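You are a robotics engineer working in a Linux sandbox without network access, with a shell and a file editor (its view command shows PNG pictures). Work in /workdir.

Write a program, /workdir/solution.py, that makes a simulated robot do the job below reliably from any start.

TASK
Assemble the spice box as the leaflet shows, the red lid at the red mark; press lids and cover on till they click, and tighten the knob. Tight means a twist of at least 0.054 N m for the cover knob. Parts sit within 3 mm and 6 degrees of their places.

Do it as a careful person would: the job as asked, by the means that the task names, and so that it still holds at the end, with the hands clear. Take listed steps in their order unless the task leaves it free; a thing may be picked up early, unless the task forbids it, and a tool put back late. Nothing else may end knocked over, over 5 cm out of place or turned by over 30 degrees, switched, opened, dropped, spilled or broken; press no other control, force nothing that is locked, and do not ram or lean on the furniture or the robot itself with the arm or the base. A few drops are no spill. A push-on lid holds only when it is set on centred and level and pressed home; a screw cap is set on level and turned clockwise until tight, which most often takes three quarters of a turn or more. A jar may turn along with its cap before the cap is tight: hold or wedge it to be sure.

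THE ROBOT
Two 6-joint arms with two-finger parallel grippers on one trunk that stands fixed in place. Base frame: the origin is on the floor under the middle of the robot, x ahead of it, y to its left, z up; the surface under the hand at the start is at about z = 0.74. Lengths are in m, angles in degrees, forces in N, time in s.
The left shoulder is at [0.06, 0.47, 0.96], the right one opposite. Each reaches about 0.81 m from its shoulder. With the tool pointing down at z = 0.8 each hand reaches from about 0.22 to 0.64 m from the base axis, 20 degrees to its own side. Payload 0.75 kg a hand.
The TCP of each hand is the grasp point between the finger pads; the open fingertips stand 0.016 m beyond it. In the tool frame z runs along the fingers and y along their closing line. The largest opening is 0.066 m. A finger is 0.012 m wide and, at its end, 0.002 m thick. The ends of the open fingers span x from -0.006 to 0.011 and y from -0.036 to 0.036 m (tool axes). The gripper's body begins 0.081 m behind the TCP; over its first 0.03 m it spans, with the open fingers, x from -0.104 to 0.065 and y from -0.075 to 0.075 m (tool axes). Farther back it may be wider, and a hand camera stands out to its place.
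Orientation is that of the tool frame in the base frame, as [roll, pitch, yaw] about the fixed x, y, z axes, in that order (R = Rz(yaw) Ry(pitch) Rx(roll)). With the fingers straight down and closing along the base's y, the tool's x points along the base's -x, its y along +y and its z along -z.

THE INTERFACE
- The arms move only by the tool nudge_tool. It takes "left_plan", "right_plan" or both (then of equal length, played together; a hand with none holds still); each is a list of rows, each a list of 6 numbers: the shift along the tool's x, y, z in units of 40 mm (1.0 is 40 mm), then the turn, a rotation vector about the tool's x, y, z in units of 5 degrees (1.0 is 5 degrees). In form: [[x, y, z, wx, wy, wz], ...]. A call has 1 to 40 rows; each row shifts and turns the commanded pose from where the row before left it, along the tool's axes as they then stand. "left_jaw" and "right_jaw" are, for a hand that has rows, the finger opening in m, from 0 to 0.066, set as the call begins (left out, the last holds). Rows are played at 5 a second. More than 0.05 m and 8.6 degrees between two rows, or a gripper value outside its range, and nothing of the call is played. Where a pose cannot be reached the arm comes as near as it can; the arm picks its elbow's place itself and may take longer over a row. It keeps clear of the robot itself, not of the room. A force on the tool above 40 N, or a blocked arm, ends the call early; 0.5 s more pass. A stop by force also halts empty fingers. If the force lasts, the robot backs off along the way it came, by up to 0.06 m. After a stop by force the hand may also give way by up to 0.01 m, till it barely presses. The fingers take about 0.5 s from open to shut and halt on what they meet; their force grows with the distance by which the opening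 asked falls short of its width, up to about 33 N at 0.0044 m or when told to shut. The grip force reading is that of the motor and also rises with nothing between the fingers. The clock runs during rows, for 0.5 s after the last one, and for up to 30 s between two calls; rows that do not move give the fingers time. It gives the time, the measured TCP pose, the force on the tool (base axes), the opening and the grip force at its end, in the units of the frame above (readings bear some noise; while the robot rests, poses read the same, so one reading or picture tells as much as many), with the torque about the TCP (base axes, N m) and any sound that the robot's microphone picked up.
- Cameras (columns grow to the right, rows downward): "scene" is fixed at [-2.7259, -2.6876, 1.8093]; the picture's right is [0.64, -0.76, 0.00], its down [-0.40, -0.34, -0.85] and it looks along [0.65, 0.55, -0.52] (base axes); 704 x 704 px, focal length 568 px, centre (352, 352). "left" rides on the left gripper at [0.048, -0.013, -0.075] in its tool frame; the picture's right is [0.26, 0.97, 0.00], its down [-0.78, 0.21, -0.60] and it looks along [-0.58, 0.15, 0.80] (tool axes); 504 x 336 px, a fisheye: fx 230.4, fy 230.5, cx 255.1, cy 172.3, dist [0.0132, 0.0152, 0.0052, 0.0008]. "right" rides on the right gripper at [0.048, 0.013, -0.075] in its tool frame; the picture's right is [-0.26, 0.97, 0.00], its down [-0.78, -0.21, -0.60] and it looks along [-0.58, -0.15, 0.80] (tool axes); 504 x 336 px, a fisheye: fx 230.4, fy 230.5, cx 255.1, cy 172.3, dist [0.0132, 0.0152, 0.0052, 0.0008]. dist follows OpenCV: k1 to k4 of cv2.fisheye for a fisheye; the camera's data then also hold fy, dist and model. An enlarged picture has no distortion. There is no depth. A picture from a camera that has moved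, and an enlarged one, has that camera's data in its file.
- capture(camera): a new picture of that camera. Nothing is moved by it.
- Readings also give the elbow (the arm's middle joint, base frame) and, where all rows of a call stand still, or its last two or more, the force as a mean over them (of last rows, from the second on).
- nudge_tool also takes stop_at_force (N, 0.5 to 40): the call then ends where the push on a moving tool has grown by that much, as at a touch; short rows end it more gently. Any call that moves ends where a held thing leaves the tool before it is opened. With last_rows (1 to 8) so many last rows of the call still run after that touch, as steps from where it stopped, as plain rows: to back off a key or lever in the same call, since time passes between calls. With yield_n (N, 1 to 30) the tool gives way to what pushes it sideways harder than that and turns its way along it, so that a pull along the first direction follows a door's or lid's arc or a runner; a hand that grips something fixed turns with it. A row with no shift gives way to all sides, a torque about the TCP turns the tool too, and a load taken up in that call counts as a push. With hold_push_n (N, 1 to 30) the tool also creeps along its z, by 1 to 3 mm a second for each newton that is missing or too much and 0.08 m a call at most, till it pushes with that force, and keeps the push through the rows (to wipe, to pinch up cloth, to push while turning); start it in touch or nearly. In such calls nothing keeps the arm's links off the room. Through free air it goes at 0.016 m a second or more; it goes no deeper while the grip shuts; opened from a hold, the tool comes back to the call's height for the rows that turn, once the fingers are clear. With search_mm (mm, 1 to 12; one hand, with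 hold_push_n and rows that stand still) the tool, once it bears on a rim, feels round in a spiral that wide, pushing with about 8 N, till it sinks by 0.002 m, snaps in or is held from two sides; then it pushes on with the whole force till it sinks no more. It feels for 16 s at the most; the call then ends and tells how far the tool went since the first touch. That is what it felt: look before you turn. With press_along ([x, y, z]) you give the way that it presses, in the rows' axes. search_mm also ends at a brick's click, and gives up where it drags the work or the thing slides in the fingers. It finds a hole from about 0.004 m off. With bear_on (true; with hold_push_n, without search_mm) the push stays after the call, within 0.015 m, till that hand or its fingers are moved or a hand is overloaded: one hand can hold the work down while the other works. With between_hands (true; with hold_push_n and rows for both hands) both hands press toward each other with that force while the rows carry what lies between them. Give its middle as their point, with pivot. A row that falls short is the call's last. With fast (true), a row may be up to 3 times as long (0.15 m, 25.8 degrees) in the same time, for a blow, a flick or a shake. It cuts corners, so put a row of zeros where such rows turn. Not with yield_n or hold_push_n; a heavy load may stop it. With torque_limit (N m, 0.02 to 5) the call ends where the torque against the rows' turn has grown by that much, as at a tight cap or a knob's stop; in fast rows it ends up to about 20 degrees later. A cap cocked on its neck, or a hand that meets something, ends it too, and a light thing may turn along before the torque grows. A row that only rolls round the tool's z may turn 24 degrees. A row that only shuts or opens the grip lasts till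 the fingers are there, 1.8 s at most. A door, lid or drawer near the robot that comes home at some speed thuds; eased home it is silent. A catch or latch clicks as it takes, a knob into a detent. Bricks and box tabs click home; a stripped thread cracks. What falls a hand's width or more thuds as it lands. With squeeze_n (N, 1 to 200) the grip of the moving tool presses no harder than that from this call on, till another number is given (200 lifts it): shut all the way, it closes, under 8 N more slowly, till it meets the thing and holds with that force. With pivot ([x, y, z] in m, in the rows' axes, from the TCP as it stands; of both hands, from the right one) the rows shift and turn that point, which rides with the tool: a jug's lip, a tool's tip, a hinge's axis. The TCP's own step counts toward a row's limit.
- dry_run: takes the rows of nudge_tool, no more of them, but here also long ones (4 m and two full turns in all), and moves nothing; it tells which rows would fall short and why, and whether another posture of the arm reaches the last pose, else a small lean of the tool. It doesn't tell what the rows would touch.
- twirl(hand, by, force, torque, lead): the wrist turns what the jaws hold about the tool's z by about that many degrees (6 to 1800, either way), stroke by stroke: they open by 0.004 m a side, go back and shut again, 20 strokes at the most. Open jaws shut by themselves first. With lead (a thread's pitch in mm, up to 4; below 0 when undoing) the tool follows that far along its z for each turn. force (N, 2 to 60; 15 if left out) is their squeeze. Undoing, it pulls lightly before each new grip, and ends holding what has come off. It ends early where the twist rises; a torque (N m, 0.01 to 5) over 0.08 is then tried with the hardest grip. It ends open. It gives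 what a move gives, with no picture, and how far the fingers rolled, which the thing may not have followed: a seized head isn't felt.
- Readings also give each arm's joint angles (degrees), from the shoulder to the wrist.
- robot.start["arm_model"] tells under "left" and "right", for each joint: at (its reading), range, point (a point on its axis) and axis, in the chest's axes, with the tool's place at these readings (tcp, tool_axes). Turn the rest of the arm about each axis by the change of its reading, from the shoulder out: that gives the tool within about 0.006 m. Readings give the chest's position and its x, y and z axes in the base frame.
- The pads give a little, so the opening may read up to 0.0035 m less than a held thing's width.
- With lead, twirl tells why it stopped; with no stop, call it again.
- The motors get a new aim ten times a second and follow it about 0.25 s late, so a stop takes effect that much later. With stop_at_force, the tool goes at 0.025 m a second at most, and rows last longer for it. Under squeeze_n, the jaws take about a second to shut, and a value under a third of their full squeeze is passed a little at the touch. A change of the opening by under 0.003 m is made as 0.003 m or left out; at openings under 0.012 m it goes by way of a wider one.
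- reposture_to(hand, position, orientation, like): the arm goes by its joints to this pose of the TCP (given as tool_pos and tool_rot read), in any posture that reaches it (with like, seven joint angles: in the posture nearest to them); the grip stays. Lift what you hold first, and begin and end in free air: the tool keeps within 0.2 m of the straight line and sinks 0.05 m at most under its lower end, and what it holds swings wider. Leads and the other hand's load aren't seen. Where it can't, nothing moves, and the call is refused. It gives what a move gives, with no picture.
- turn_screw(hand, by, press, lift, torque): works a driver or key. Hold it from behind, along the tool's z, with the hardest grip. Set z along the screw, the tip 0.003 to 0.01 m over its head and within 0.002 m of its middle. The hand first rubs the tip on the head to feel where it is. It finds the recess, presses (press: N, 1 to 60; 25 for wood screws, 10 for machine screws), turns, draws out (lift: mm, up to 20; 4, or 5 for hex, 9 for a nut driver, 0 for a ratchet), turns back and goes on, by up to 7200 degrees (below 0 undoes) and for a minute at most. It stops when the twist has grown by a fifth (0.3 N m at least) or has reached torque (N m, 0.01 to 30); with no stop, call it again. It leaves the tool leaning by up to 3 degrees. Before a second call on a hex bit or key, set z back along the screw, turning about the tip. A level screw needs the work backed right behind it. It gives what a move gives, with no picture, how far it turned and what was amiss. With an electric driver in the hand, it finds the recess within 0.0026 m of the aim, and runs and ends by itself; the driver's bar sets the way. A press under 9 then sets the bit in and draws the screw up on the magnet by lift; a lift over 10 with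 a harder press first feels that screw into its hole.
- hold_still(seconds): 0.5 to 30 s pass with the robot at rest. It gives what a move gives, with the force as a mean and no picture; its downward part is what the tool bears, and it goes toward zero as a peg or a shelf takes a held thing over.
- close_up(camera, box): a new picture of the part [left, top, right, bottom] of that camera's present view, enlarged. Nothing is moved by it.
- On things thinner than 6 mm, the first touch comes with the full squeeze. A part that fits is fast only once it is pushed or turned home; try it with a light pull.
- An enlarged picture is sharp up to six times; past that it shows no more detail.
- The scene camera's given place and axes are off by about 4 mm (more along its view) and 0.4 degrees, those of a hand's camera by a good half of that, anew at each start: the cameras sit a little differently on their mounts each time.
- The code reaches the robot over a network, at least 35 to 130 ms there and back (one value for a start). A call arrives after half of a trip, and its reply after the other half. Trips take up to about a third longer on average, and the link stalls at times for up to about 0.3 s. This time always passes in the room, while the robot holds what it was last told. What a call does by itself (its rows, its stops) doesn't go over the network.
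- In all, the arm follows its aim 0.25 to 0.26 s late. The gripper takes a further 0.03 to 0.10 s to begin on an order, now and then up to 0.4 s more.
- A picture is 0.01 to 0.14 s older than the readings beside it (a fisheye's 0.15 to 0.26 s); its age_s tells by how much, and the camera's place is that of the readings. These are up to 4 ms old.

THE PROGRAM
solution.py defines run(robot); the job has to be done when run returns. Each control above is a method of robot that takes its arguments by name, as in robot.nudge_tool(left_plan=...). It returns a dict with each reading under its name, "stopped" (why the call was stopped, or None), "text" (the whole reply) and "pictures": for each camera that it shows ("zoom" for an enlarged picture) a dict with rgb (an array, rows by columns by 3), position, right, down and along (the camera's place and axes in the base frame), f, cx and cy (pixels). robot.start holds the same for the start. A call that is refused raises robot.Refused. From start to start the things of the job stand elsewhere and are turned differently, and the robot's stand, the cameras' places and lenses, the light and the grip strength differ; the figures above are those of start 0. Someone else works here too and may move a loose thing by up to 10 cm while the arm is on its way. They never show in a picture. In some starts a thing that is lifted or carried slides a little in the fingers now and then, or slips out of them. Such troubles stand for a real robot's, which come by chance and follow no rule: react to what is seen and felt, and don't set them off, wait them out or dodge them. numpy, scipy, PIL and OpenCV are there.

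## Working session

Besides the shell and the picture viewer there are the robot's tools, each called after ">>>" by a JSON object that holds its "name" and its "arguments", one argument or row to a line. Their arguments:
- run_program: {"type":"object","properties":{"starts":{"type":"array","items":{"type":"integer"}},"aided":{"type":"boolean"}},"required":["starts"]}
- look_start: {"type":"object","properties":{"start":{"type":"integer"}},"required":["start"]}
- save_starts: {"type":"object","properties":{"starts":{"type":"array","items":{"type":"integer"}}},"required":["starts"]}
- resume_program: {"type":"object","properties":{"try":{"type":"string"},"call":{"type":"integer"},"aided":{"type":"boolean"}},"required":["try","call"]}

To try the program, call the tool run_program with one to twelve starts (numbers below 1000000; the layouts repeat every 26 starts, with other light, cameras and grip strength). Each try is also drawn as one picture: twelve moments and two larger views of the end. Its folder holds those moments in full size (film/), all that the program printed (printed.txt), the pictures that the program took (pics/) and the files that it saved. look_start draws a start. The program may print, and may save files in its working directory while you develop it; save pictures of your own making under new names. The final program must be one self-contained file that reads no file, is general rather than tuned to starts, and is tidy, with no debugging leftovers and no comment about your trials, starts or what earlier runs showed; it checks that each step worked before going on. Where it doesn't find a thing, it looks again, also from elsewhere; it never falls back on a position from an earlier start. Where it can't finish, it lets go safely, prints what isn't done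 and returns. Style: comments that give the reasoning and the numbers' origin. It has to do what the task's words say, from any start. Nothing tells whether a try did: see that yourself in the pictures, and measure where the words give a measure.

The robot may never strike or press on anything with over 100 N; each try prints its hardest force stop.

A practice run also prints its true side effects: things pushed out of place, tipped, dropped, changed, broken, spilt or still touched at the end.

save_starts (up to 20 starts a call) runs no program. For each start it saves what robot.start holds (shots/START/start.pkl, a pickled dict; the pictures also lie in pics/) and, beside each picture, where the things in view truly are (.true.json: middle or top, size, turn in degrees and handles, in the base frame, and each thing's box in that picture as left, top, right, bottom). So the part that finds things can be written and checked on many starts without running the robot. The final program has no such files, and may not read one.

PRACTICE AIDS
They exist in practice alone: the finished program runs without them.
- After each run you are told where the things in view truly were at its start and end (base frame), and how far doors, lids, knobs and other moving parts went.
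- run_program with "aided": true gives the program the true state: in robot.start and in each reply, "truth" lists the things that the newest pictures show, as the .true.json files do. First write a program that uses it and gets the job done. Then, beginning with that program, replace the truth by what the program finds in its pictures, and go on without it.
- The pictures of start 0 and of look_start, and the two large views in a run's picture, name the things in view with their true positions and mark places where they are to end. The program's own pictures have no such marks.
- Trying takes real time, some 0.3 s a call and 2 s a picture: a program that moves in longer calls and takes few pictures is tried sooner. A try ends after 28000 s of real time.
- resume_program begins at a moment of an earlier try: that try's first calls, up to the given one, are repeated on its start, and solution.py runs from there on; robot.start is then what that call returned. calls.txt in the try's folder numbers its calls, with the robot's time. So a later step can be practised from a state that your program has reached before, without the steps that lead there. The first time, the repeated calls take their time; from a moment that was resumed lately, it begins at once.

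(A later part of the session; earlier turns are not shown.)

```bash
cd /workdir && ls && wc -l src/*.py && cat mk.sh && cat src/p1.py
```

```text
E.pkl
arm0.py
arm1.py
ba.py
base1.py
cases.pkl
clean.py
det0.py
dv.py
e.py
e_cups.py
ed.py
exp1.py
fitset.pkl
geo.pkl
geo2.pkl
kin.py
lag.pkl
lib1.py
logw.py
mk.sh
mod1.py
mont.py
o.py
o.sh
ov.py
ov2.py
pics
runs
shots
solution.py
src
start0
t1.py
t10.py
t11.py
t12.py
t13.py
t14.py
t15.py
t16.py
t17.py
t18.py
t19.py
t2.py
t20.py
t21.py
t22.py
t23.py
t24.py
t25.py
t26.py
t27.py
t28.py
t29.py
t3.py
t30.py
t31.py
t32.py
t33.py
t34.py
t4.py
t5.py
t6.py
t7.py
t8.py
t9.py
tomo.py
v
vis0.py
   98 src/dev.py
  455 src/p1.py
  286 src/p2.py
  565 src/p3.py
 1404 total
cat src/p1.py src/p2.py src/p3.py > clean.py
cat clean.py $1 src/dev.py > solution.py && python3 -c "import solution"
"""Assemble the spice box: seven cups, seven lids, the cover and its knob.

Every part is a solid of revolution. It is found by its round edges in a hand camera's
picture and then measured by fitting its outline to an enlarged picture. The arms are
soft and their readings are some degrees off, so each arm is first calibrated on the tin,
and a part is only let down once one picture shows both it and its seat in line.

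Lengths are in m (in mm inside mm(...)), angles in degrees unless they come from a joint vector.
"""
import copy
from collections import namedtuple
from functools import partial

import cv2
import numpy as np
from numpy.linalg import norm
from scipy.ndimage import gaussian_filter1d, maximum_filter, shift as shifted
from scipy.optimize import least_squares
from scipy.spatial import Delaunay
from scipy.spatial.transform import Rotation

UP, ZERO, EYE = np.array([0., 0., 1.]), np.zeros(3), np.eye(3)
DOWN = np.diag([-1., 1., -1.])            # the tool with its fingers straight down
TABLE = 0.74                              # height of the table top, as given
AREA = np.array([[0.18, -0.50], [0.80, 0.52]])   # x, y corners of what the arms can work on


class Trouble(Exception):
    """A step did not work out; the text says what was seen or felt."""


def mm(*values):
    return np.array(values, float) / 1000


def unit(v):
    return v / (norm(v, axis=-1, keepdims=True) + 1e-12)


def turned(v):
    """Rotation matrices of rotation vectors."""
    v = np.array(v, float)
    return Rotation.from_rotvec(v.reshape(-1, 3)).as_matrix().reshape(v.shape + (3,))


def turn_of(R):
    """Rotation vectors of rotation matrices."""
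    return Rotation.from_matrix(R).as_rotvec()


def yawed(degrees):
    return turned(np.multiply.outer(np.radians(degrees), UP))


def bearing(v):
    return np.degrees(np.arctan2(v[1], v[0]))


def swing(a, b):
    """The shortest rotation from direction a to direction b."""
    n = np.cross(a, b)
    return turned(unit(n) * np.arctan2(norm(n), a @ b))


def apart(a, b):
    """Distance in plan."""
    return norm(a[..., :2] - b[..., :2], axis=-1)


def circle(radius, z, n=24):
    a = np.arange(n) * 2 * np.pi / n
    return np.c_[radius * np.cos(a), radius * np.sin(a), np.full(n, z)]


# ------------------------------------------------------------------ the parts

class Kind:
    """A sort of part. Its sizes were measured in enlarged pictures from several sides.

    profiles: (radius, height) outlines about the axis, from the foot up
    rings:    (radius, height) of the edges that show best from afar
    blocks:   (radius, top) cylinders that a hand has to keep clear of
    grip:     height of the fingertips over the foot; width: of the part between them
    opening, release: finger openings to take it and to let go between its neighbours
    """

    def __init__(self, name, profiles, rings, blocks, grip, width, opening, release):
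        self.name, self.profiles, self.rings, self.blocks = name, profiles, rings, blocks
        self.grip, self.width, self.opening, self.release = mm(grip, width, opening, release)
        self.radius, self.height = blocks.max(0)


CUP = Kind('cup', [mm((0, 0), (22.8, 0), (24.3, 1.5), (24.3, 44.2), (23.5, 45), (22.3, 45), (22.3, 4), (0, 4))],
           mm((23.3, 45)), mm((24.3, 45)), 33, 48.6, 66, 55)
LID = Kind('lid', [mm((0, 0), (19.3, 0), (21.3, 2), (21.3, 6), (25, 6), (25, 8), (24, 9), (7.5, 9), (7.5, 20.5),
                      (6, 22), (0, 22))],
           mm((24.7, 7)), mm((25, 9), (7.5, 22)), 13, 15, 30, 30)
# Of the clear cover only the boss with its stud and the band round the foot show edges.
COVER = Kind('cover', [mm((13.2, 52.3), (13.2, 63.7), (12.15, 64.8), (2.9, 64.8), (2.9, 74), (2, 75), (0, 75)),
                       mm((105.6, 0), (105.6, 10.5))],
             mm((13, 64), (105.6, 1), (105.6, 10)), mm((105.6, 52), (13.2, 75)), 55, 26.4, 50, 45)
KNOB = Kind('knob', [mm((0, 0), (9, 0), (9, 12), (15, 15), (15, 24), (13, 26), (0, 26))],
            mm((15, 21)), mm((15, 26)), 15, 30, 50, 45)
TIN = Kind('tin', [mm((0, 0), (101.5, 0), (105.5, 10), (105.5, 20.8), (101.8, 21.8), (101.8, 32), (99.6, 32),
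                      (99.6, 3), (0, 3))],
           mm((100.7, 32)), mm((105.5, 21), (101.8, 32)), 0, 0, 0, 0)
SEAT_RING = mm((27.6, 3), (27.6, 14.5), (26.6, 15), (25.1, 13), (25.1, 3))
# In the tin's frame x points at the red mark: the centre seat, then the six outer ones anticlockwise.
SEATS = np.vstack([ZERO, circle(0.064, 0, 6)])
# The leaflet's order of the lids, and the seat that it shows for each.
LID_SEATS = {'white': 5, 'black': 4, 'green': 3, 'orange': 0, 'blue': 6, 'yellow': 2, 'red': 1}
# Colours as (rgb + 20) / (the table's rgb + 20), which takes out brightness and colour cast.
COLOURS = {'red': (1.16, .46, .51), 'yellow': (1.32, 1.20, .45), 'green': (.43, .94, .66), 'black': (.40, .44, .55),
           'blue': (.42, .70, 1.49), 'orange': (1.37, .87, .50), 'white': (1.35, 1.47, 1.76)}


class Part:
    """A part with its foot's centre at X and its axes R; the tin also carries what was put in it."""

    def __init__(self, kind, X, R=EYE, colour=None):
        self.kind, self.X, self.R, self.colour = kind, X, R, colour
        self.score, self.shown = 0., 0.   # from fit(): how much of its outline was found, and how much was in sight
        self.solids = [(profile, ZERO) for profile in kind.profiles]
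        self.contents = []
        if kind is TIN:
            self.solids += [(SEAT_RING, seat) for seat in SEATS]

    def at(self, X, R=None):
        other = copy.copy(self)
        other.X, other.R = X, self.R if R is None else R
        return other

    def point(self, local):
        return self.X + local @ self.R.T

    def take_in(self, kind, place):
        self.solids = self.solids + [(profile, place) for profile in kind.profiles]
        self.contents = self.contents + [(kind, place)]

    def blocks(self):
        """Rows of x, y, top, radius."""
        return np.array([[*self.point(place + top * UP), radius]
                         for kind, place in [(self.kind, ZERO)] + self.contents for radius, top in kind.blocks])


# ------------------------------------------------------------------ the hand's shape (tool frame)

# One finger from its inner face outward, measured in the other hand's pictures.
FINGER = mm((-1.4, 0, 16.4), (8.2, 0, 16.4), (-1.4, 2.5, 16.4), (8.2, 2.5, 16.4), (-5, 8, 5), (11, 8, 5),
            (-23, 4, -45), (-23, 22, -45), (33, 4, -42), (33, 25, -42), (35, 4, -58), (35, 27, -58),
            (-28, 4, -72), (-28, 30, -72), (24, 4, -72), (24, 30, -72))
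TIP_EDGES = mm(((10.6, 7.9, 5), (8.2, 2.4, 16.5)), ((8.2, 0, 16.5), (-1.4, 0, 16.3)), ((-1.4, 0, 16.3), (-11, 2.7, -10)))
PAD = mm(3.4, 0, 11.5)                    # the spot of the pads that is laid on a part's axis
# Opposite corners of the gripper's body and of the two cameras that stand out from it.
HAND_BOXES = mm(((-35, -75, -150), (35, 75, -81)), ((-104, -30, -125), (-20, 30, -81)),
                ((40, -24, -90), (55, 24, -70)), ((50, -24, -92), (65, 24, -81)))
# The robot keeps its hands off its own stand: dry runs refuse them below z = 0.825 short of x = 0.19.
STAND = np.array([0.19 - 100, 0, 0.825, 100])


def finger_points(width):
    """Points all over each of the two fingers."""
    i, j = np.triu_indices(len(FINGER), 1)
    share = np.linspace(0, 1, 6)[:, None, None]
    P = (FINGER[i] * share + FINGER[j] * (1 - share)).reshape(-1, 3) + [0, width / 2, 0]
    return P * [1, -1, 1], P


def hand_points(width):
    boxes = [np.stack(np.meshgrid(*np.linspace(low, high, 5).T), -1).reshape(-1, 3) for low, high in HAND_BOXES]
    P = np.vstack([*finger_points(width), *boxes])
    return P[np.unique(np.round(P / 0.004), axis=0, return_index=True)[1]]


# ------------------------------------------------------------------ pictures

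class View:
    """A picture with its camera's axes R and place t."""

    def __init__(self, picture):
        self.picture, self.rgb, self.f = picture, picture['rgb'], picture['f']
        self.R = Rotation.from_matrix(np.array([picture[k] for k in ('right', 'down', 'along')]).T).as_matrix()
        self.t = np.array(picture['position'], float)
        # The square root evens out the grain between dark and bright places.
        self.even = cv2.GaussianBlur(np.sqrt(self.rgb.astype(np.float32) + 6) * 16, (0, 0), 0.7)
        self.size = np.array(self.rgb.shape[1::-1])
        self.mask = np.ones(self.rgb.shape[:2], bool)

    def pixel(self, P):
        pic, X = self.picture, (P - self.t) @ self.R
        if 'dist' in pic:
            r = np.hypot(X[..., 0], X[..., 1]) + 1e-12
            angle = np.arctan2(r, X[..., 2])
            scale = angle * np.polyval([*pic['dist'][::-1], 1], angle * angle) / r
        else:
            scale = 1 / np.maximum(X[..., 2], 1e-4)
        return X[..., :2] * scale[..., None] * [self.f, pic.get('fy', self.f)] + [pic['cx'] - .5, pic['cy'] - .5]

    def sees(self, uv, margin=2):
        i = np.round(uv).astype(int)
        inside = np.clip(i, margin, self.size - 1 - margin)
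        return (i == inside).all(-1) & self.mask[inside[..., 1], inside[..., 0]]

    def sample(self, uv, image):
        return cv2.remap(image, uv.astype(np.float32), None, cv2.INTER_LINEAR, borderMode=cv2.BORDER_REPLICATE)

    def colour(self, P):
        """Median colour at those of the points that are in sight."""
        uv = self.pixel(P)
        uv = uv[self.sees(uv)]
        return np.median(self.sample(uv[None], self.rgb)[0], 0) if len(uv) else np.full(3, np.nan)

    def across(self, P, T):
        """Pixels of edge points P with tangents T, the edges' directions and their normals in the picture."""
        uv = self.pixel(P)
        along = unit(self.pixel(P + 1e-4 * T) - uv)
        return uv, along, along[:, ::-1] * [-1, 1]

    def slope(self, P, normal):
        """Pixels along the normals for each metre that the points shift."""
        return np.stack([((self.pixel(P + 1e-5 * e) - self.pixel(P)) * normal).sum(1) / 1e-5 for e in EYE], 1)

    def mask_fingers(self, p, R, width):
        """Blank out the dark pixels where the fingers of a tool at p, R have to be."""
        def disc(radius):
            return cv2.getStructuringElement(cv2.MORPH_ELLIPSE, (2 * int(radius) + 1,) * 2)
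        hull = np.zeros(self.mask.shape, np.uint8)
        for P in finger_points(width):
            P = p + P @ R.T
            uv = self.pixel(P[(P - self.t) @ self.R[:, 2] > 0.008])
            cv2.fillConvexPoly(hull, cv2.convexHull(np.round(uv).astype(np.int32)), 1)
        hull = cv2.dilate(hull, disc(1 + self.f * 0.002 / 0.09))      # 2 mm to spare at the tips' distance
        smooth = cv2.GaussianBlur(self.rgb, (0, 0), 1)
        dark = (smooth.max(-1) < 85) & (np.ptp(smooth, axis=-1) < 25) & (hull > 0)
        self.mask = cv2.dilate(cv2.morphologyEx(dark.astype(np.uint8), cv2.MORPH_CLOSE, disc(3)), disc(3)) == 0
        if 'dist' in self.picture:                                    # the fisheye's corners are blank
            v, u = np.indices(self.mask.shape)
            self.mask &= np.hypot(u - self.picture['cx'], v - self.picture['cy']) < 1.08 * self.f


class Plan:
    """A wide picture laid flat on the table, where level circles are circles again."""

    HALF = 360                            # cells from the spot under the camera to the border

    def __init__(self, view):
        self.view, self.height = view, view.t[2] - TABLE
        self.cell = self.height / 220     # about one pixel, straight below the camera
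        steps = np.arange(-self.HALF, self.HALF + 1) * self.cell
        self.grid = view.t + np.stack(np.meshgrid(steps, steps, -self.height, indexing='ij'), -1)[:, :, 0]
        uv = view.pixel(self.grid)
        self.valid = np.float32(view.sees(uv) & (apart(self.grid, view.t) < steps[-1]))
        self.inside = ((self.grid[..., :2] > AREA[0]) & (self.grid[..., :2] < AREA[1])).all(-1)
        # Edge directions as complex numbers of twice their angle, so that light-to-dark and
        # dark-to-light count alike; all edges well above the grain (4 levels) weigh the same.
        def direction(image):
            return ((cv2.Sobel(image, -1, 0, 1) / 8 + 1j * cv2.Sobel(image, -1, 1, 0) / 8) ** 2).mean(-1)
        power = np.float32(abs(direction(view.even)))
        flat = direction(cv2.GaussianBlur(view.sample(uv, view.even), (0, 0), 0.7))
        self.edges = flat / (abs(flat) + 1e-6) * view.sample(uv, power / (power + 4 ** 2)) * self.valid

    def ring(self, radius, z):
        """For each cell, how much of a level circle at height z above it is there as an edge (0 to 1)."""
        grow = self.height / (self.height - z)
        cells = radius * grow / self.cell
        steps = np.arange(-int(cells + 4), int(cells + 4) + 1)
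        offset = steps[:, None] + 1j * steps
        band = np.exp(-0.5 * ((abs(offset) - cells) / 0.9) ** 2)
        band /= band.sum()
        kernel = band * (offset / (abs(offset) + 1e-9)) ** 2

        def correlate(image, weights):
            return cv2.filter2D(np.float32(image), -1, np.float32(weights), borderType=cv2.BORDER_CONSTANT)
        score = correlate(self.edges.real, kernel.real) + correlate(self.edges.imag, kernel.imag)
        score /= np.maximum(correlate(self.valid, band), 0.75)        # a quarter may be out of sight
        back = np.array([[grow, 0, self.HALF * (1 - grow)], [0, grow, self.HALF * (1 - grow)]])
        return cv2.warpAffine(score, back, score.shape, flags=cv2.INTER_LINEAR | cv2.WARP_INVERSE_MAP)

    def peaks(self, score, least):
        """Cells of the best places, best first; beyond 50 degrees from the vertical they are not trusted."""
        best = (score == maximum_filter(score, int(0.04 / self.cell))) & (score > least) & self.inside
        best &= apart(self.grid, self.view.t) < 1.2 * self.height
        return sorted(zip(*np.nonzero(best)), key=lambda cell: -score[cell])

    def places(self, kind, least):
        score = np.mean([self.ring(*ring) for ring in kind.rings], 0)
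        return [self.grid[cell] for cell in self.peaks(score, least)]

    def tin(self):
        """The likeliest place and turn (but for sixths) of seven seats, empty or not, inside the tin's rim."""
        slack = int(0.006 / self.cell) | 1          # for the distortion by a camera that is some degrees off
        seat = np.max([self.ring(*ring) for ring in mm((26.5, 15), (23.3, 49), (24.7, 50))], 0)
        seat, rim = maximum_filter(seat, slack), maximum_filter(self.ring(*TIN.rings[0]), slack)
        turns = np.arange(0, 60, 5)
        scores = np.array([3 * rim + sum(shifted(seat, -offset[:2] / self.cell, order=0) for offset in SEATS @ R.T)
                           for R in yawed(turns)]) / 10
        return [Part(TIN, self.grid[cell], yawed(turns[scores[(slice(None), *cell)].argmax()]))
                for cell in self.peaks(scores.max(0), 0.2)[:2]]

    def table_colour(self):
        near = self.inside & (self.valid > 0) & (apart(self.grid, AREA.mean(0)) < 0.35)
        return self.view.colour(self.grid[::8, ::8][near[::8, ::8]])


# ------------------------------------------------------------------ fitting outlines

def outline(profile, eye, step):
    """Points and tangents on a solid's circles and on the two sides of its upright walls as seen from eye."""
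    P, T = [], []
    for k, (radius, z) in enumerate(profile):
        if radius > 0:
            points = circle(radius, z, max(12, int(2 * np.pi * radius / step))) @ yawed(2. * k)
            P.append(points)
            T.append(unit(np.cross(UP, points)))
    for (radius, low), (upper, high) in zip(profile[:-1], profile[1:]):
        if abs(radius - upper) < 3e-4 and high - low > 0.004 and norm(eye[:2]) > 1.05 * radius:
            n = max(2, int((high - low) / step))
            heights = low + (np.arange(n) + 0.5) / n * (high - low)
            for side in (-1, 1):
                angle = bearing(eye) + side * np.degrees(np.arccos(radius / norm(eye[:2])))
                P.append(yawed(angle)[:, 0] * radius + np.outer(heights, UP))
                T.append(np.tile(UP, (n, 1)))
    return np.vstack(P), np.vstack(T)


def hidden(P, eye, profile):
    """Which points the solid hides from the eye: their sight lines cut one of its discs or cones."""
    D = unit(eye - P)
    P = P + 0.0004 * D                    # so that no point is hidden by the face that it lies on
    a0, b0, c0 = (D[:, :2] ** 2).sum(1), (P * D)[:, :2].sum(1), (P[:, :2] ** 2).sum(1)
    result = c0 - np.minimum(b0, 0) ** 2 / (a0 + 1e-12) < profile[:, 0].max() ** 2
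    a0, b0, c0, z, dz, far = (v[result] for v in (a0, b0, c0, P[:, 2], D[:, 2], norm(eye - P, axis=1)))
    cut = np.zeros(len(z), bool)
    for (r1, z1), (r2, z2) in zip(profile[:-1], profile[1:]):
        if z1 == z2:
            t = (z1 - z) / (dz + 1e-12)
            rr = a0 * t * t + 2 * b0 * t + c0
            cut |= (t > 0) & (t < far) & ((rr - r1 * r1) * (rr - r2 * r2) < 0)
        else:
            k = (r2 - r1) / (z2 - z1)
            e, f = r1 + k * (z - z1), k * dz
            a, b = a0 - f * f + 1e-12, b0 - e * f
            disc = b * b - a * (c0 - e * e)
            for side in (-1, 1):
                t = (side * np.sqrt(np.maximum(disc, 0)) - b) / a
                cut |= (disc > 1e-8) & (t > 0) & (t < far) & ((z + t * dz - z1) * (z + t * dz - z2) < 0)
    result[result] = cut
    return result


def visible_edges(view, part, others):
    """Edge points of the part, five pixels apart, that nothing known hides; and their share of its near side."""
    eye = (view.t - part.X) @ part.R
    P, T = [], []
    for profile, place in part.solids:
        points, tangents = outline(profile, eye - place, 5 * norm(eye - place) / view.f)
        P.append(part.point(points + place))
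        T.append(tangents @ part.R.T)
    P, T = np.vstack(P), np.vstack(T)
    keep, counts = np.ones(len(P), bool), []
    for body in (part, *others):
        for profile, place in body.solids:
            keep[keep] = ~hidden((P[keep] - body.X) @ body.R - place, (view.t - body.X) @ body.R - place, profile)
        counts.append(keep.sum())
    keep &= view.sees(view.pixel(P))
    return P[keep], T[keep], keep.sum() / max(1, counts[0])


def edge_profiles(view, uv, along, normal, reach):
    """Offsets (half pixels) along the normals, and for each point how clearly an edge lies at each."""
    offsets = np.arange(-int(2 * reach) - 2, int(2 * reach) + 3) * 0.5
    spots = uv[:, None] + offsets[:, None] * normal[:, None]
    values = np.mean([view.sample(spots + k * along[:, None], view.even) for k in (-1.5, 0, 1.5)], 0)
    contrast = np.sqrt(((values[:, 2:] - values[:, :-2]) ** 2).mean(-1))
    left, mid, right = contrast[:, :-2], contrast[:, 1:-1], contrast[:, 2:]
    i, j = np.nonzero((mid > left) & (mid >= right) & view.sees(spots[:, 2:-2], 0))
    left, mid, right = left[i, j], mid[i, j], right[i, j]
    vertex = 0.5 * (left - right) / (left - 2 * mid + right - 1e-9)
    weight = mid ** 2 / (mid ** 2 + 3 ** 2)                           # the grain is about 3 levels
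    edges = np.zeros_like(contrast)
    np.add.at(edges, (i, j + 1), weight * (1 - abs(vertex)))
    np.add.at(edges, (i, j + 1 + np.sign(vertex).astype(int)), weight * abs(vertex))
    return offsets[1:-1], edges


def best_step(J, offsets, edges, mean, prior, blur, starts):
    """The step of the pose that lays most points on edges, sought from several starts while the edges sharpen.

    J: pixels per step; mean, prior: what is believed of the step beforehand.
    Also returns the share of the points that then lie on an edge, less what chance gives among such clutter.
    """
    worth = min(1., 150 / len(J))         # neighbouring points tell the same, so count 150 at most
    firm, rows = np.linalg.inv(prior), np.arange(len(J))
    draws = np.random.default_rng(0).standard_normal((starts - 1, 6))
    x = np.vstack([np.zeros(6), mean + draws @ np.linalg.cholesky(prior).T])

    def lookup(table):
        u = np.clip((x @ J.T - offsets[0]) * 2, 0, len(offsets) - 1.001)
        i = u.astype(int)
        return table[rows, i] * (1 - u + i) + table[rows, i + 1] * (u - i)
    while True:
        near, moment = (gaussian_filter1d(a, 2 * blur, axis=1, mode='constant') * 2 * blur * np.sqrt(2 * np.pi)
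                        for a in (edges, edges * offsets))
        clutter = 0.15 + 0.5 * near.mean(1, keepdims=True)
        trust, target = near / (near + clutter) * worth / blur ** 2, moment / (near + 1e-6)
        for _ in range(5):
            w = lookup(trust)
            H = np.einsum('kn,ni,nj->kij', w, J, J, optimize=True) + firm
            pull = (w * (lookup(target) - x @ J.T)) @ J + (mean - x) @ firm
            x = x + 1.5 * np.linalg.solve(H, pull[..., None])[..., 0]
        merit = worth * lookup(np.log1p(near / clutter)).sum(1) - 0.5 * ((x - mean) @ firm * (x - mean)).sum(1)
        x = x[np.argsort(-merit)[:max(4, len(x) // 2)]]
        if blur <= 0.7:
            return x[0], lookup(np.minimum(near, 1))[0].mean() - np.minimum(near, 1).mean()
        blur = max(0.7, blur / 1.6)


def fit(view, part, shift, lean, others=(), axes=EYE, starts=24):
    """The part moved onto its edges in the picture, with the share of its outline found as its score.

    shift (mm) and lean (degrees) say how far off it may be, along and about the given axes.
    """
    frame = np.kron(np.eye(2), axes)
    spread = np.r_[np.broadcast_to(shift, 3) / 1000, np.radians(np.broadcast_to(lean, 3))]
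    prior = frame @ np.diag(spread ** 2) @ frame.T
    pivot = 0.8 * part.kind.height * UP   # about where the best edges and the grip are
    found = part.at(part.X)
    for stage in range(3):
        P, T, found.shown = visible_edges(view, found, others)
        if len(P) < 20:
            found.score = 0.
            break
        uv, along, normal = view.across(P, T)
        centre, J = found.point(pivot), view.slope(P, normal)
        J = np.c_[J, np.cross(P - centre, J)]
        mean = np.r_[part.point(pivot) - centre, turn_of(part.R @ found.R.T)]
        pixels = np.sqrt((J @ prior * J).sum(1).mean())
        reach, blur, tries = ((min(70, 4 + 3 * pixels), max(1.2, pixels / 3), starts), (8, 1.5, 1), (8, 0.7, 1))[stage]
        step, found.score = best_step(J, *edge_profiles(view, uv, along, normal, reach), mean, prior, blur, tries)
        found.R = turned(step[3:]) @ found.R
        found.X = centre + step[:3] - found.R @ pivot
    return found


def measure(view, part, shift, lean, others=(), axes=EYE):
    """As fit; the cover's boss goes first, as its long band is easily drawn to other edges."""
    if part.kind is not COVER:
        return fit(view, part, shift, lean, others, axes)
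    boss = part.at(part.X)
    boss.solids = part.solids[:1]
    boss = fit(view, boss, shift, lean, others, axes)
    part = fit(view, part.at(boss.X, boss.R), np.minimum(shift, 0.4), lean, others, axes)
    part.score = (part.score + boss.score) / 2
    return part
```

```bash
cd /workdir && cat src/p2.py
```

```text
def camera_shift(view, p, R, width):
    """How far the camera sits from its given place (tool axes), from the edges of the fingertips.

    Also returns the share of those edges that was found.
    """
    share = np.linspace(0.12, 0.88, 14)[:, None]
    P = np.vstack([a + share * (b - a) for a, b in TIP_EDGES]) + [0, width / 2, 0]
    T = np.repeat(unit(TIP_EDGES[:, 1] - TIP_EDGES[:, 0]), len(share), 0)
    P, T = np.vstack([P * [1, -1, 1], P]), np.vstack([T * [-1, 1, -1], T]) @ R.T     # normals point off the finger
    shift, zoom = ZERO, view.f / 230
    for reach in (18, 8, 3, 2):           # in pixels of the wide picture
        at = p + (P - shift) @ R.T
        uv, _, normal = view.across(at, T)
        offsets = np.arange(-reach * zoom, reach * zoom, 0.25)
        light = view.sample(uv[:, None] + offsets[:, None] * normal[:, None], view.even).mean(-1) ** 2 / 256
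        rise = light[:, 6:] - light[:, :-6]
        relative = rise / (light[:, :-6] + 25)            # favours edges that begin on the black finger
        miss = offsets[3:-3][(relative if reach > 3 else rise).argmax(1)]
        good = (relative.max(1) > 0.15) & view.sees(uv)
        J, weight = -view.slope(at, normal) @ R, good
        for scale in (8, 4, 2, 1, 0.5, 0.5):              # the given place is good to about 3 mm
            step = np.linalg.solve(J.T * weight @ J + EYE / 0.003 ** 2, J.T * weight @ miss - shift / 0.003 ** 2)
            weight = good / (1 + ((J @ step - miss) / scale / zoom) ** 2) ** 2
        shift = shift + step
    return shift, np.mean(good & (abs(J @ step - miss) < 0.7 * zoom))


# ------------------------------------------------------------------ an arm

JOINTS = [0, 1, 3, 4, 5, 6]               # the third entry of the readings is no joint
# From moving the joints to and fro: friction leaves each short of its aim by PLAY, the arm's weight
# bends it by DROOP for each metre of level lever, and it gives way with STIFFNESS (N m / rad).
PLAY = np.radians([0.27, 0.68, 0.38, 0.15, 0.24, 0.25])
DROOP = np.radians([0, 2.25, 1.3, 0, 1.5, 0])
STIFFNESS = np.array([200., 350., 350., 60., 100., 60.])


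class Arm:
    """Steers an arm by the joint angles that its rows stand for, so as to allow for droop and friction.

    q are the joints as read and aim as commanded; p and R is the tool's true pose as far as known.
    """

    def __init__(self, robot, name):
        self.robot, self.name = robot, name
        model, chest = robot.start['arm_model'][name], np.array(robot.start['chest position'])
        self.q0, self.limits = np.radians(model['at'])[JOINTS], np.radians(model['range'])[JOINTS]
        self.pivots, self.axes = np.array(model['point'])[JOINTS] + chest, unit(np.array(model['axis'])[JOINTS])
        self.p0, self.R0 = np.array(model['tcp']) + chest, Rotation.from_matrix(np.array(model['tool_axes']).T).as_matrix()
        self.shoulder = self.pivots[1]
        self.clockwise = np.sign(self.axes[5] @ self.R0[:, 2])        # the two arms count their last joints oppositely
        # The tool is turned from its reading as by a fixed error in each joint, and shifted by a fixed offset.
        self.errors, self.offset = np.zeros(6), ZERO
        self.read(robot.start)
        self.settle()
        self.wide = View(robot.start['pictures'][name])
        self.wide.R, self.wide.t = self.R.T @ self.wide.R, self.R.T @ (self.wide.t - self.p)   # kept in the tool frame
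        self.camera_t, self.camera_score = self.wide.t, 0.
        self.held = None                  # the part in the fingers, in the tool frame
        self.way = np.ones(6)             # the side on which each joint's play lies after approach()
        self.trim = np.zeros(6)           # the bias of slow approaches; fast moves run on and would spoil it

    def chain(self, q):
        """Tool pose as it would be read and its Jacobian, for one or many joint vectors."""
        R, t, axes, pivots = np.broadcast_to(EYE, q.shape[:-1] + (3, 3)), ZERO, [], []
        turns = turned(self.axes * (q - self.q0)[..., None])
        for i in range(6):
            axes.append(R @ self.axes[i])
            pivots.append(R @ self.pivots[i] + t)
            R = R @ turns[..., i, :, :]
            t = pivots[i] - R @ self.pivots[i]
        p, axes = R @ self.p0 + t, np.stack(axes, -1)
        return p, R @ self.R0, np.concatenate([np.cross(axes, p[..., None] - np.stack(pivots, -1), axis=-2), axes], -2)

    def pose(self, q):
        """The same for the true pose."""
        p, R, J = self.chain(q)
        return p + self.offset, turned(J[..., 3:, :] @ self.errors) @ R, J

    def solve(self, p, R, q, pose=None):
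        """Joints for one or many poses by Newton steps from q, and whether they get there."""
        for _ in range(25):
            now_p, now_R, J = (pose or self.pose)(q)
            miss = np.concatenate([p - now_p, turn_of(R @ now_R.swapaxes(-1, -2))], -1)
            there = abs(miss).max(-1) < 2e-5
            if there.all():
                break
            Jt = J.swapaxes(-1, -2)
            step = np.linalg.solve(Jt @ J + 1e-6 * np.eye(6), Jt @ miss[..., None])[..., 0]
            q = q + step / np.maximum(1, abs(step).max(-1, keepdims=True) / 0.3)
        return q, there & ((q > self.limits[:, 0]) & (q < self.limits[:, 1])).all(-1)

    def joints(self, p, R, q=None):
        q, there = self.solve(p, R, self.q if q is None else q)
        if not there:
            raise Trouble(f'the {self.name} arm cannot reach {p.round(3)}')
        return q

    def strain(self, p, R):
        """For many poses: 0 if easily reached, 2 with the elbow 31 degrees from straight, infinite beyond.

        Nearer to straight the arm stops short, and a wrist bent by under 20 degrees swings about.
        """
        q = np.tile(np.radians([0, 20, 80, 0, 80, 0.]), (len(p), 1))
        q[:, 0] = np.radians(bearing((p - self.shoulder).T)) * self.axes[0, 2]
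        q, there = self.solve(p, R, q)
        _, _, elbow, roll, bend, _ = np.degrees(q).T
        easy = there & (elbow > 31) & (elbow < 160) & (bend > 20) & (abs(roll) < 75)
        return np.where(easy, np.maximum(0, (48 - elbow) / 12) ** 2, np.inf)

    def facing(self, X, tilt, turn=0.):
        """Tool axes with the fingers tilted from straight down, away from the shoulder and then turned."""
        lean = turned(np.multiply.outer(np.radians(tilt), [0, -1, 0]))
        return yawed(bearing(X - self.shoulder) + turn) @ lean @ DOWN

    def eased(self, p, R):
        """The pose, leaned away from the shoulder if that is needed to keep the elbow 40 degrees from straight."""
        leans = turned(np.outer(np.radians(np.arange(25)), unit(np.cross(p - self.shoulder, UP)))) @ R
        return p, leans[np.argmax(self.strain(np.tile(p, (25, 1)), leans) < 0.45)]

    def read(self, reply):
        p = np.array(reply[self.name + '_tool_pos'])
        R = Rotation.from_euler('xyz', reply[self.name + '_tool_rot'], degrees=True).as_matrix()
        # The pose is given more finely than the joint angles, so these are worked out from it.
        self.q = self.solve(p, R, np.radians(reply[self.name + '_joint angles'])[JOINTS], self.chain)[0]
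        self.width = reply[self.name + '_gripper_width']

    @property
    def p(self):
        return self.pose(self.q)[0]

    @property
    def R(self):
        return self.pose(self.q)[1]

    def load(self):
        """The held part in the base frame."""
        return self.held.at(self.p + self.R @ self.held.X, self.R @ self.held.R)

    def droop(self, q):
        return DROOP * self.chain(q)[2][2]

    def settle(self):
        """After a stop the robot aims at where it is; bias is what droop and play leave unexplained."""
        self.aim, self.bias = self.q + self.droop(self.q), np.zeros(6)

    def send(self, aims, jaw=None, may_stop=False, **options):
        """Play one row for each joint vector. Returns the reply; an early end is trouble unless may_stop."""
        p, R, _ = self.chain(np.array([self.aim, *aims]))
        shifts = np.einsum('nji,nj->ni', R[:-1], np.diff(p, axis=0)) / 0.04
        turns = np.degrees(turn_of(R[:-1].swapaxes(1, 2) @ R[1:])) / 5
        options[self.name + '_plan'] = np.c_[shifts, turns].tolist()
        if jaw is not None:
            options[self.name + '_jaw'] = float(jaw)
        try:
            reply = self.robot.nudge_tool(**options)
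        except self.robot.Refused as refusal:
            raise Trouble(f'a move was refused: {refusal}') from None
        self.aim = aims[-1]
        self.read(reply)
        if reply['stopped'] or 'out of reach' in reply['text']:
            self.settle()
            if self.held and 'left the tool' in reply['text']:
                name, self.held = self.held.kind.name, None
                raise Trouble(f'the {name} left the fingers')
            if not may_stop:
                raise Trouble(f"the {self.name} arm was stopped: {reply['stopped'] or 'out of reach'}")
        return reply

    def follow(self, path, jaw=None):
        """Lead each joint by its play in the direction that it runs, and learn the bias from where it ends."""
        lead = np.clip(self.aim - self.q - self.droop(self.q) - self.bias, -PLAY, PLAY)
        last, reversal, running, aims = self.q, self.q, np.zeros(6), []
        for q in path:
            side = np.sign(q - last) * (abs(q - last) > np.radians(0.03))
            reversal = np.where(side * running < 0, last, reversal)
            running, lead, last = np.where(side, side, running), np.where(side, side * PLAY, lead), np.where(side, q, last)
            aims.append(last + self.droop(q) + self.bias + lead)
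        self.send(aims + aims[-1:] * 2, jaw)                          # at rest by the time that a picture shows
        lag = self.aim - self.q - self.droop(self.q)
        moved = (self.q - reversal) * running > np.radians(0.1)
        self.bias = np.clip(np.where(moved, lag - lead, self.bias), lag - PLAY, lag + PLAY)

    def route(self, start, end, n):
        """n poses up to the end, on an arc round the shoulder: that stays in reach and keeps a load upright."""
        def polar(p, R):
            angle = bearing(p - self.shoulder)
            return angle, (p - self.shoulder) @ yawed(angle), yawed(-angle) @ R
        (a0, p0, R0), (a1, p1, R1) = polar(*start), polar(*end)
        for share in np.arange(1, n + 1) / n:
            around = yawed(a0 + share * (a1 - a0))
            yield self.shoulder + around @ (p0 + share * (p1 - p0)), around @ R0 @ turned(share * turn_of(R0.T @ R1))

    def move(self, *poses, step=0.025, jaw=None):
        """Go through the poses, by at most step and 5 degrees a row."""
        path, start = [self.q], (self.p, self.R)
        for end in poses:
            n = np.ceil(max(1, norm(end[0] - start[0]) / step, np.degrees(norm(turn_of(start[1].T @ end[1]))) / 5))
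            for p, R in self.route(start, end, int(n)):
                path.append(self.joints(p, R, path[-1]))
            start = end
        for i in range(1, len(path), 38):
            self.follow(path[i:i + 38], jaw)

    def travel(self, p, R, height, jaw=None):
        """Up, across with the TCP at that height or more, and down."""
        self.move(self.eased(self.p + max(0, height - self.p[2]) * UP, self.R),
                  self.eased(p + max(0, height - p[2]) * UP, R), (p, R), jaw=jaw)

    def approach(self, p, R, gain):
        """Come down the last 16 mm in one sweep, every joint running from a known side of its play.

        This ends within about 1 mm, where small corrections would stick. gain: how much of the miss is learnt.
        """
        path = [self.joints(p + rise * UP, R) for rise in (0.016, 0.012, 0.008, 0.004, 0)]
        self.way = np.where(path[-1] < path[0], -1., 1.)
        self.way[[0, 3, 5]] = 1           # these hardly move on the way down, so they get a run of their own
        aims = np.array([q + self.droop(q) + self.trim + self.way * PLAY for q in path])
        aims -= np.outer([1, 2 / 3, 1 / 3, 0, 0], self.way * np.radians([0.3, 0, 0.2, 0.2, 0, 0.2]))
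        back = aims[0] - self.way * (2 * PLAY + np.radians(0.1))
        self.send([*self.line(back, 0.02), back, *aims, aims[-1], aims[-1]])
        self.bias = self.trim = self.trim + gain * (path[-1] - self.q)

    def line(self, aim, step):
        n = int(norm(self.chain(aim)[0] - self.chain(self.aim)[0]) / step) + 1
        return list(np.linspace(self.aim, aim, n + 1)[1:])

    def sink(self, p, R, push=0., step=0.003, may_stop=False):
        """Go on down after approach(), with the joints wound up for a push (N) straight down at the end."""
        q = self.joints(p, R)
        aim = q + self.droop(q) + self.trim + self.way * PLAY - push * self.chain(q)[2][2] / STIFFNESS
        return self.send(self.line(aim, step) + [aim] * (3 if push else 1), may_stop=may_stop)

    def roll(self, degrees, step, **options):
        """Turn the last joint alone; positive is clockwise seen from behind the hand."""
        aim = self.aim + np.radians([0, 0, 0, 0, 0, degrees * self.clockwise])
        return self.send(list(np.linspace(self.aim, aim, int(abs(degrees) / step) + 2)[1:]), **options)

    def set_jaw(self, width):
        self.send([self.aim] * 4, width)

    def park(self):
        """Wait in front of the shoulder, out of the other arm's way."""
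        p = self.shoulder + [0.3, 0, 0]
        if norm(self.p - p) > 0.03:
            self.travel(p, self.facing(p, 0), TABLE + 0.17)

    def mounted(self, view):
        """Give a view its camera's true pose at the joints that it was taken with."""
        p, R, _ = self.pose(view.q)
        view.R, view.t = R @ self.wide.R, p + R @ self.camera_t
        return view

    def look(self, X=None, radius=0.):
        """A wide picture, or one enlarged round X."""
        if X is None:
            view = View(self.robot.capture(camera=self.name)['pictures'][self.name])
        else:
            X = (X - self.p) @ self.R + self.wide.t - self.camera_t
            half = int(np.clip(self.wide.f * np.arctan(radius / norm(X - self.wide.t)), 42, 150))
            u, v = np.clip(self.wide.pixel(X), half, self.wide.size - half).astype(int).tolist()
            reply = self.robot.close_up(camera=self.name, box=[u - half, v - half, u + half, v + half])
            view = View(reply['pictures']['zoom'])
        view.q = self.q
        self.mounted(view).mask_fingers(self.p, self.R, self.width)
        return view

    def check_camera(self):
        """Find where the camera really sits on the hand; the best of several tries is kept."""
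        view = self.look(self.p - 0.005 * self.R[:, 2], 0.036)
        view.mask[:] = True
        view.t = self.p + self.R @ self.wide.t
        shift, score = camera_shift(view, self.p, self.R, self.width)
        if score > self.camera_score:
            self.camera_t, self.camera_score = self.wide.t + shift, score

    def face(self, X, tilt, turn, distance=0.28):
        """Bring the camera that far from X, with X 18 degrees off the fingers' line, where they hide least."""
        R = self.facing(X, tilt, turn)
        p = X - R @ (self.camera_t + distance * np.array([-0.31, 0, 0.95]))
        # If that is out of reach, take the nearest place on the line from the shoulder that is not.
        shifts = np.array(sorted(np.arange(-0.3, 0.2, 0.02), key=abs))
        places = p + np.outer(shifts, unit((X - self.shoulder) * [1, 1, 0]))
        strain = self.strain(places, np.broadcast_to(R, (len(places), 3, 3)))
        self.travel(places[np.argmax(strain < 0.2)], R, TABLE + 0.15)
```

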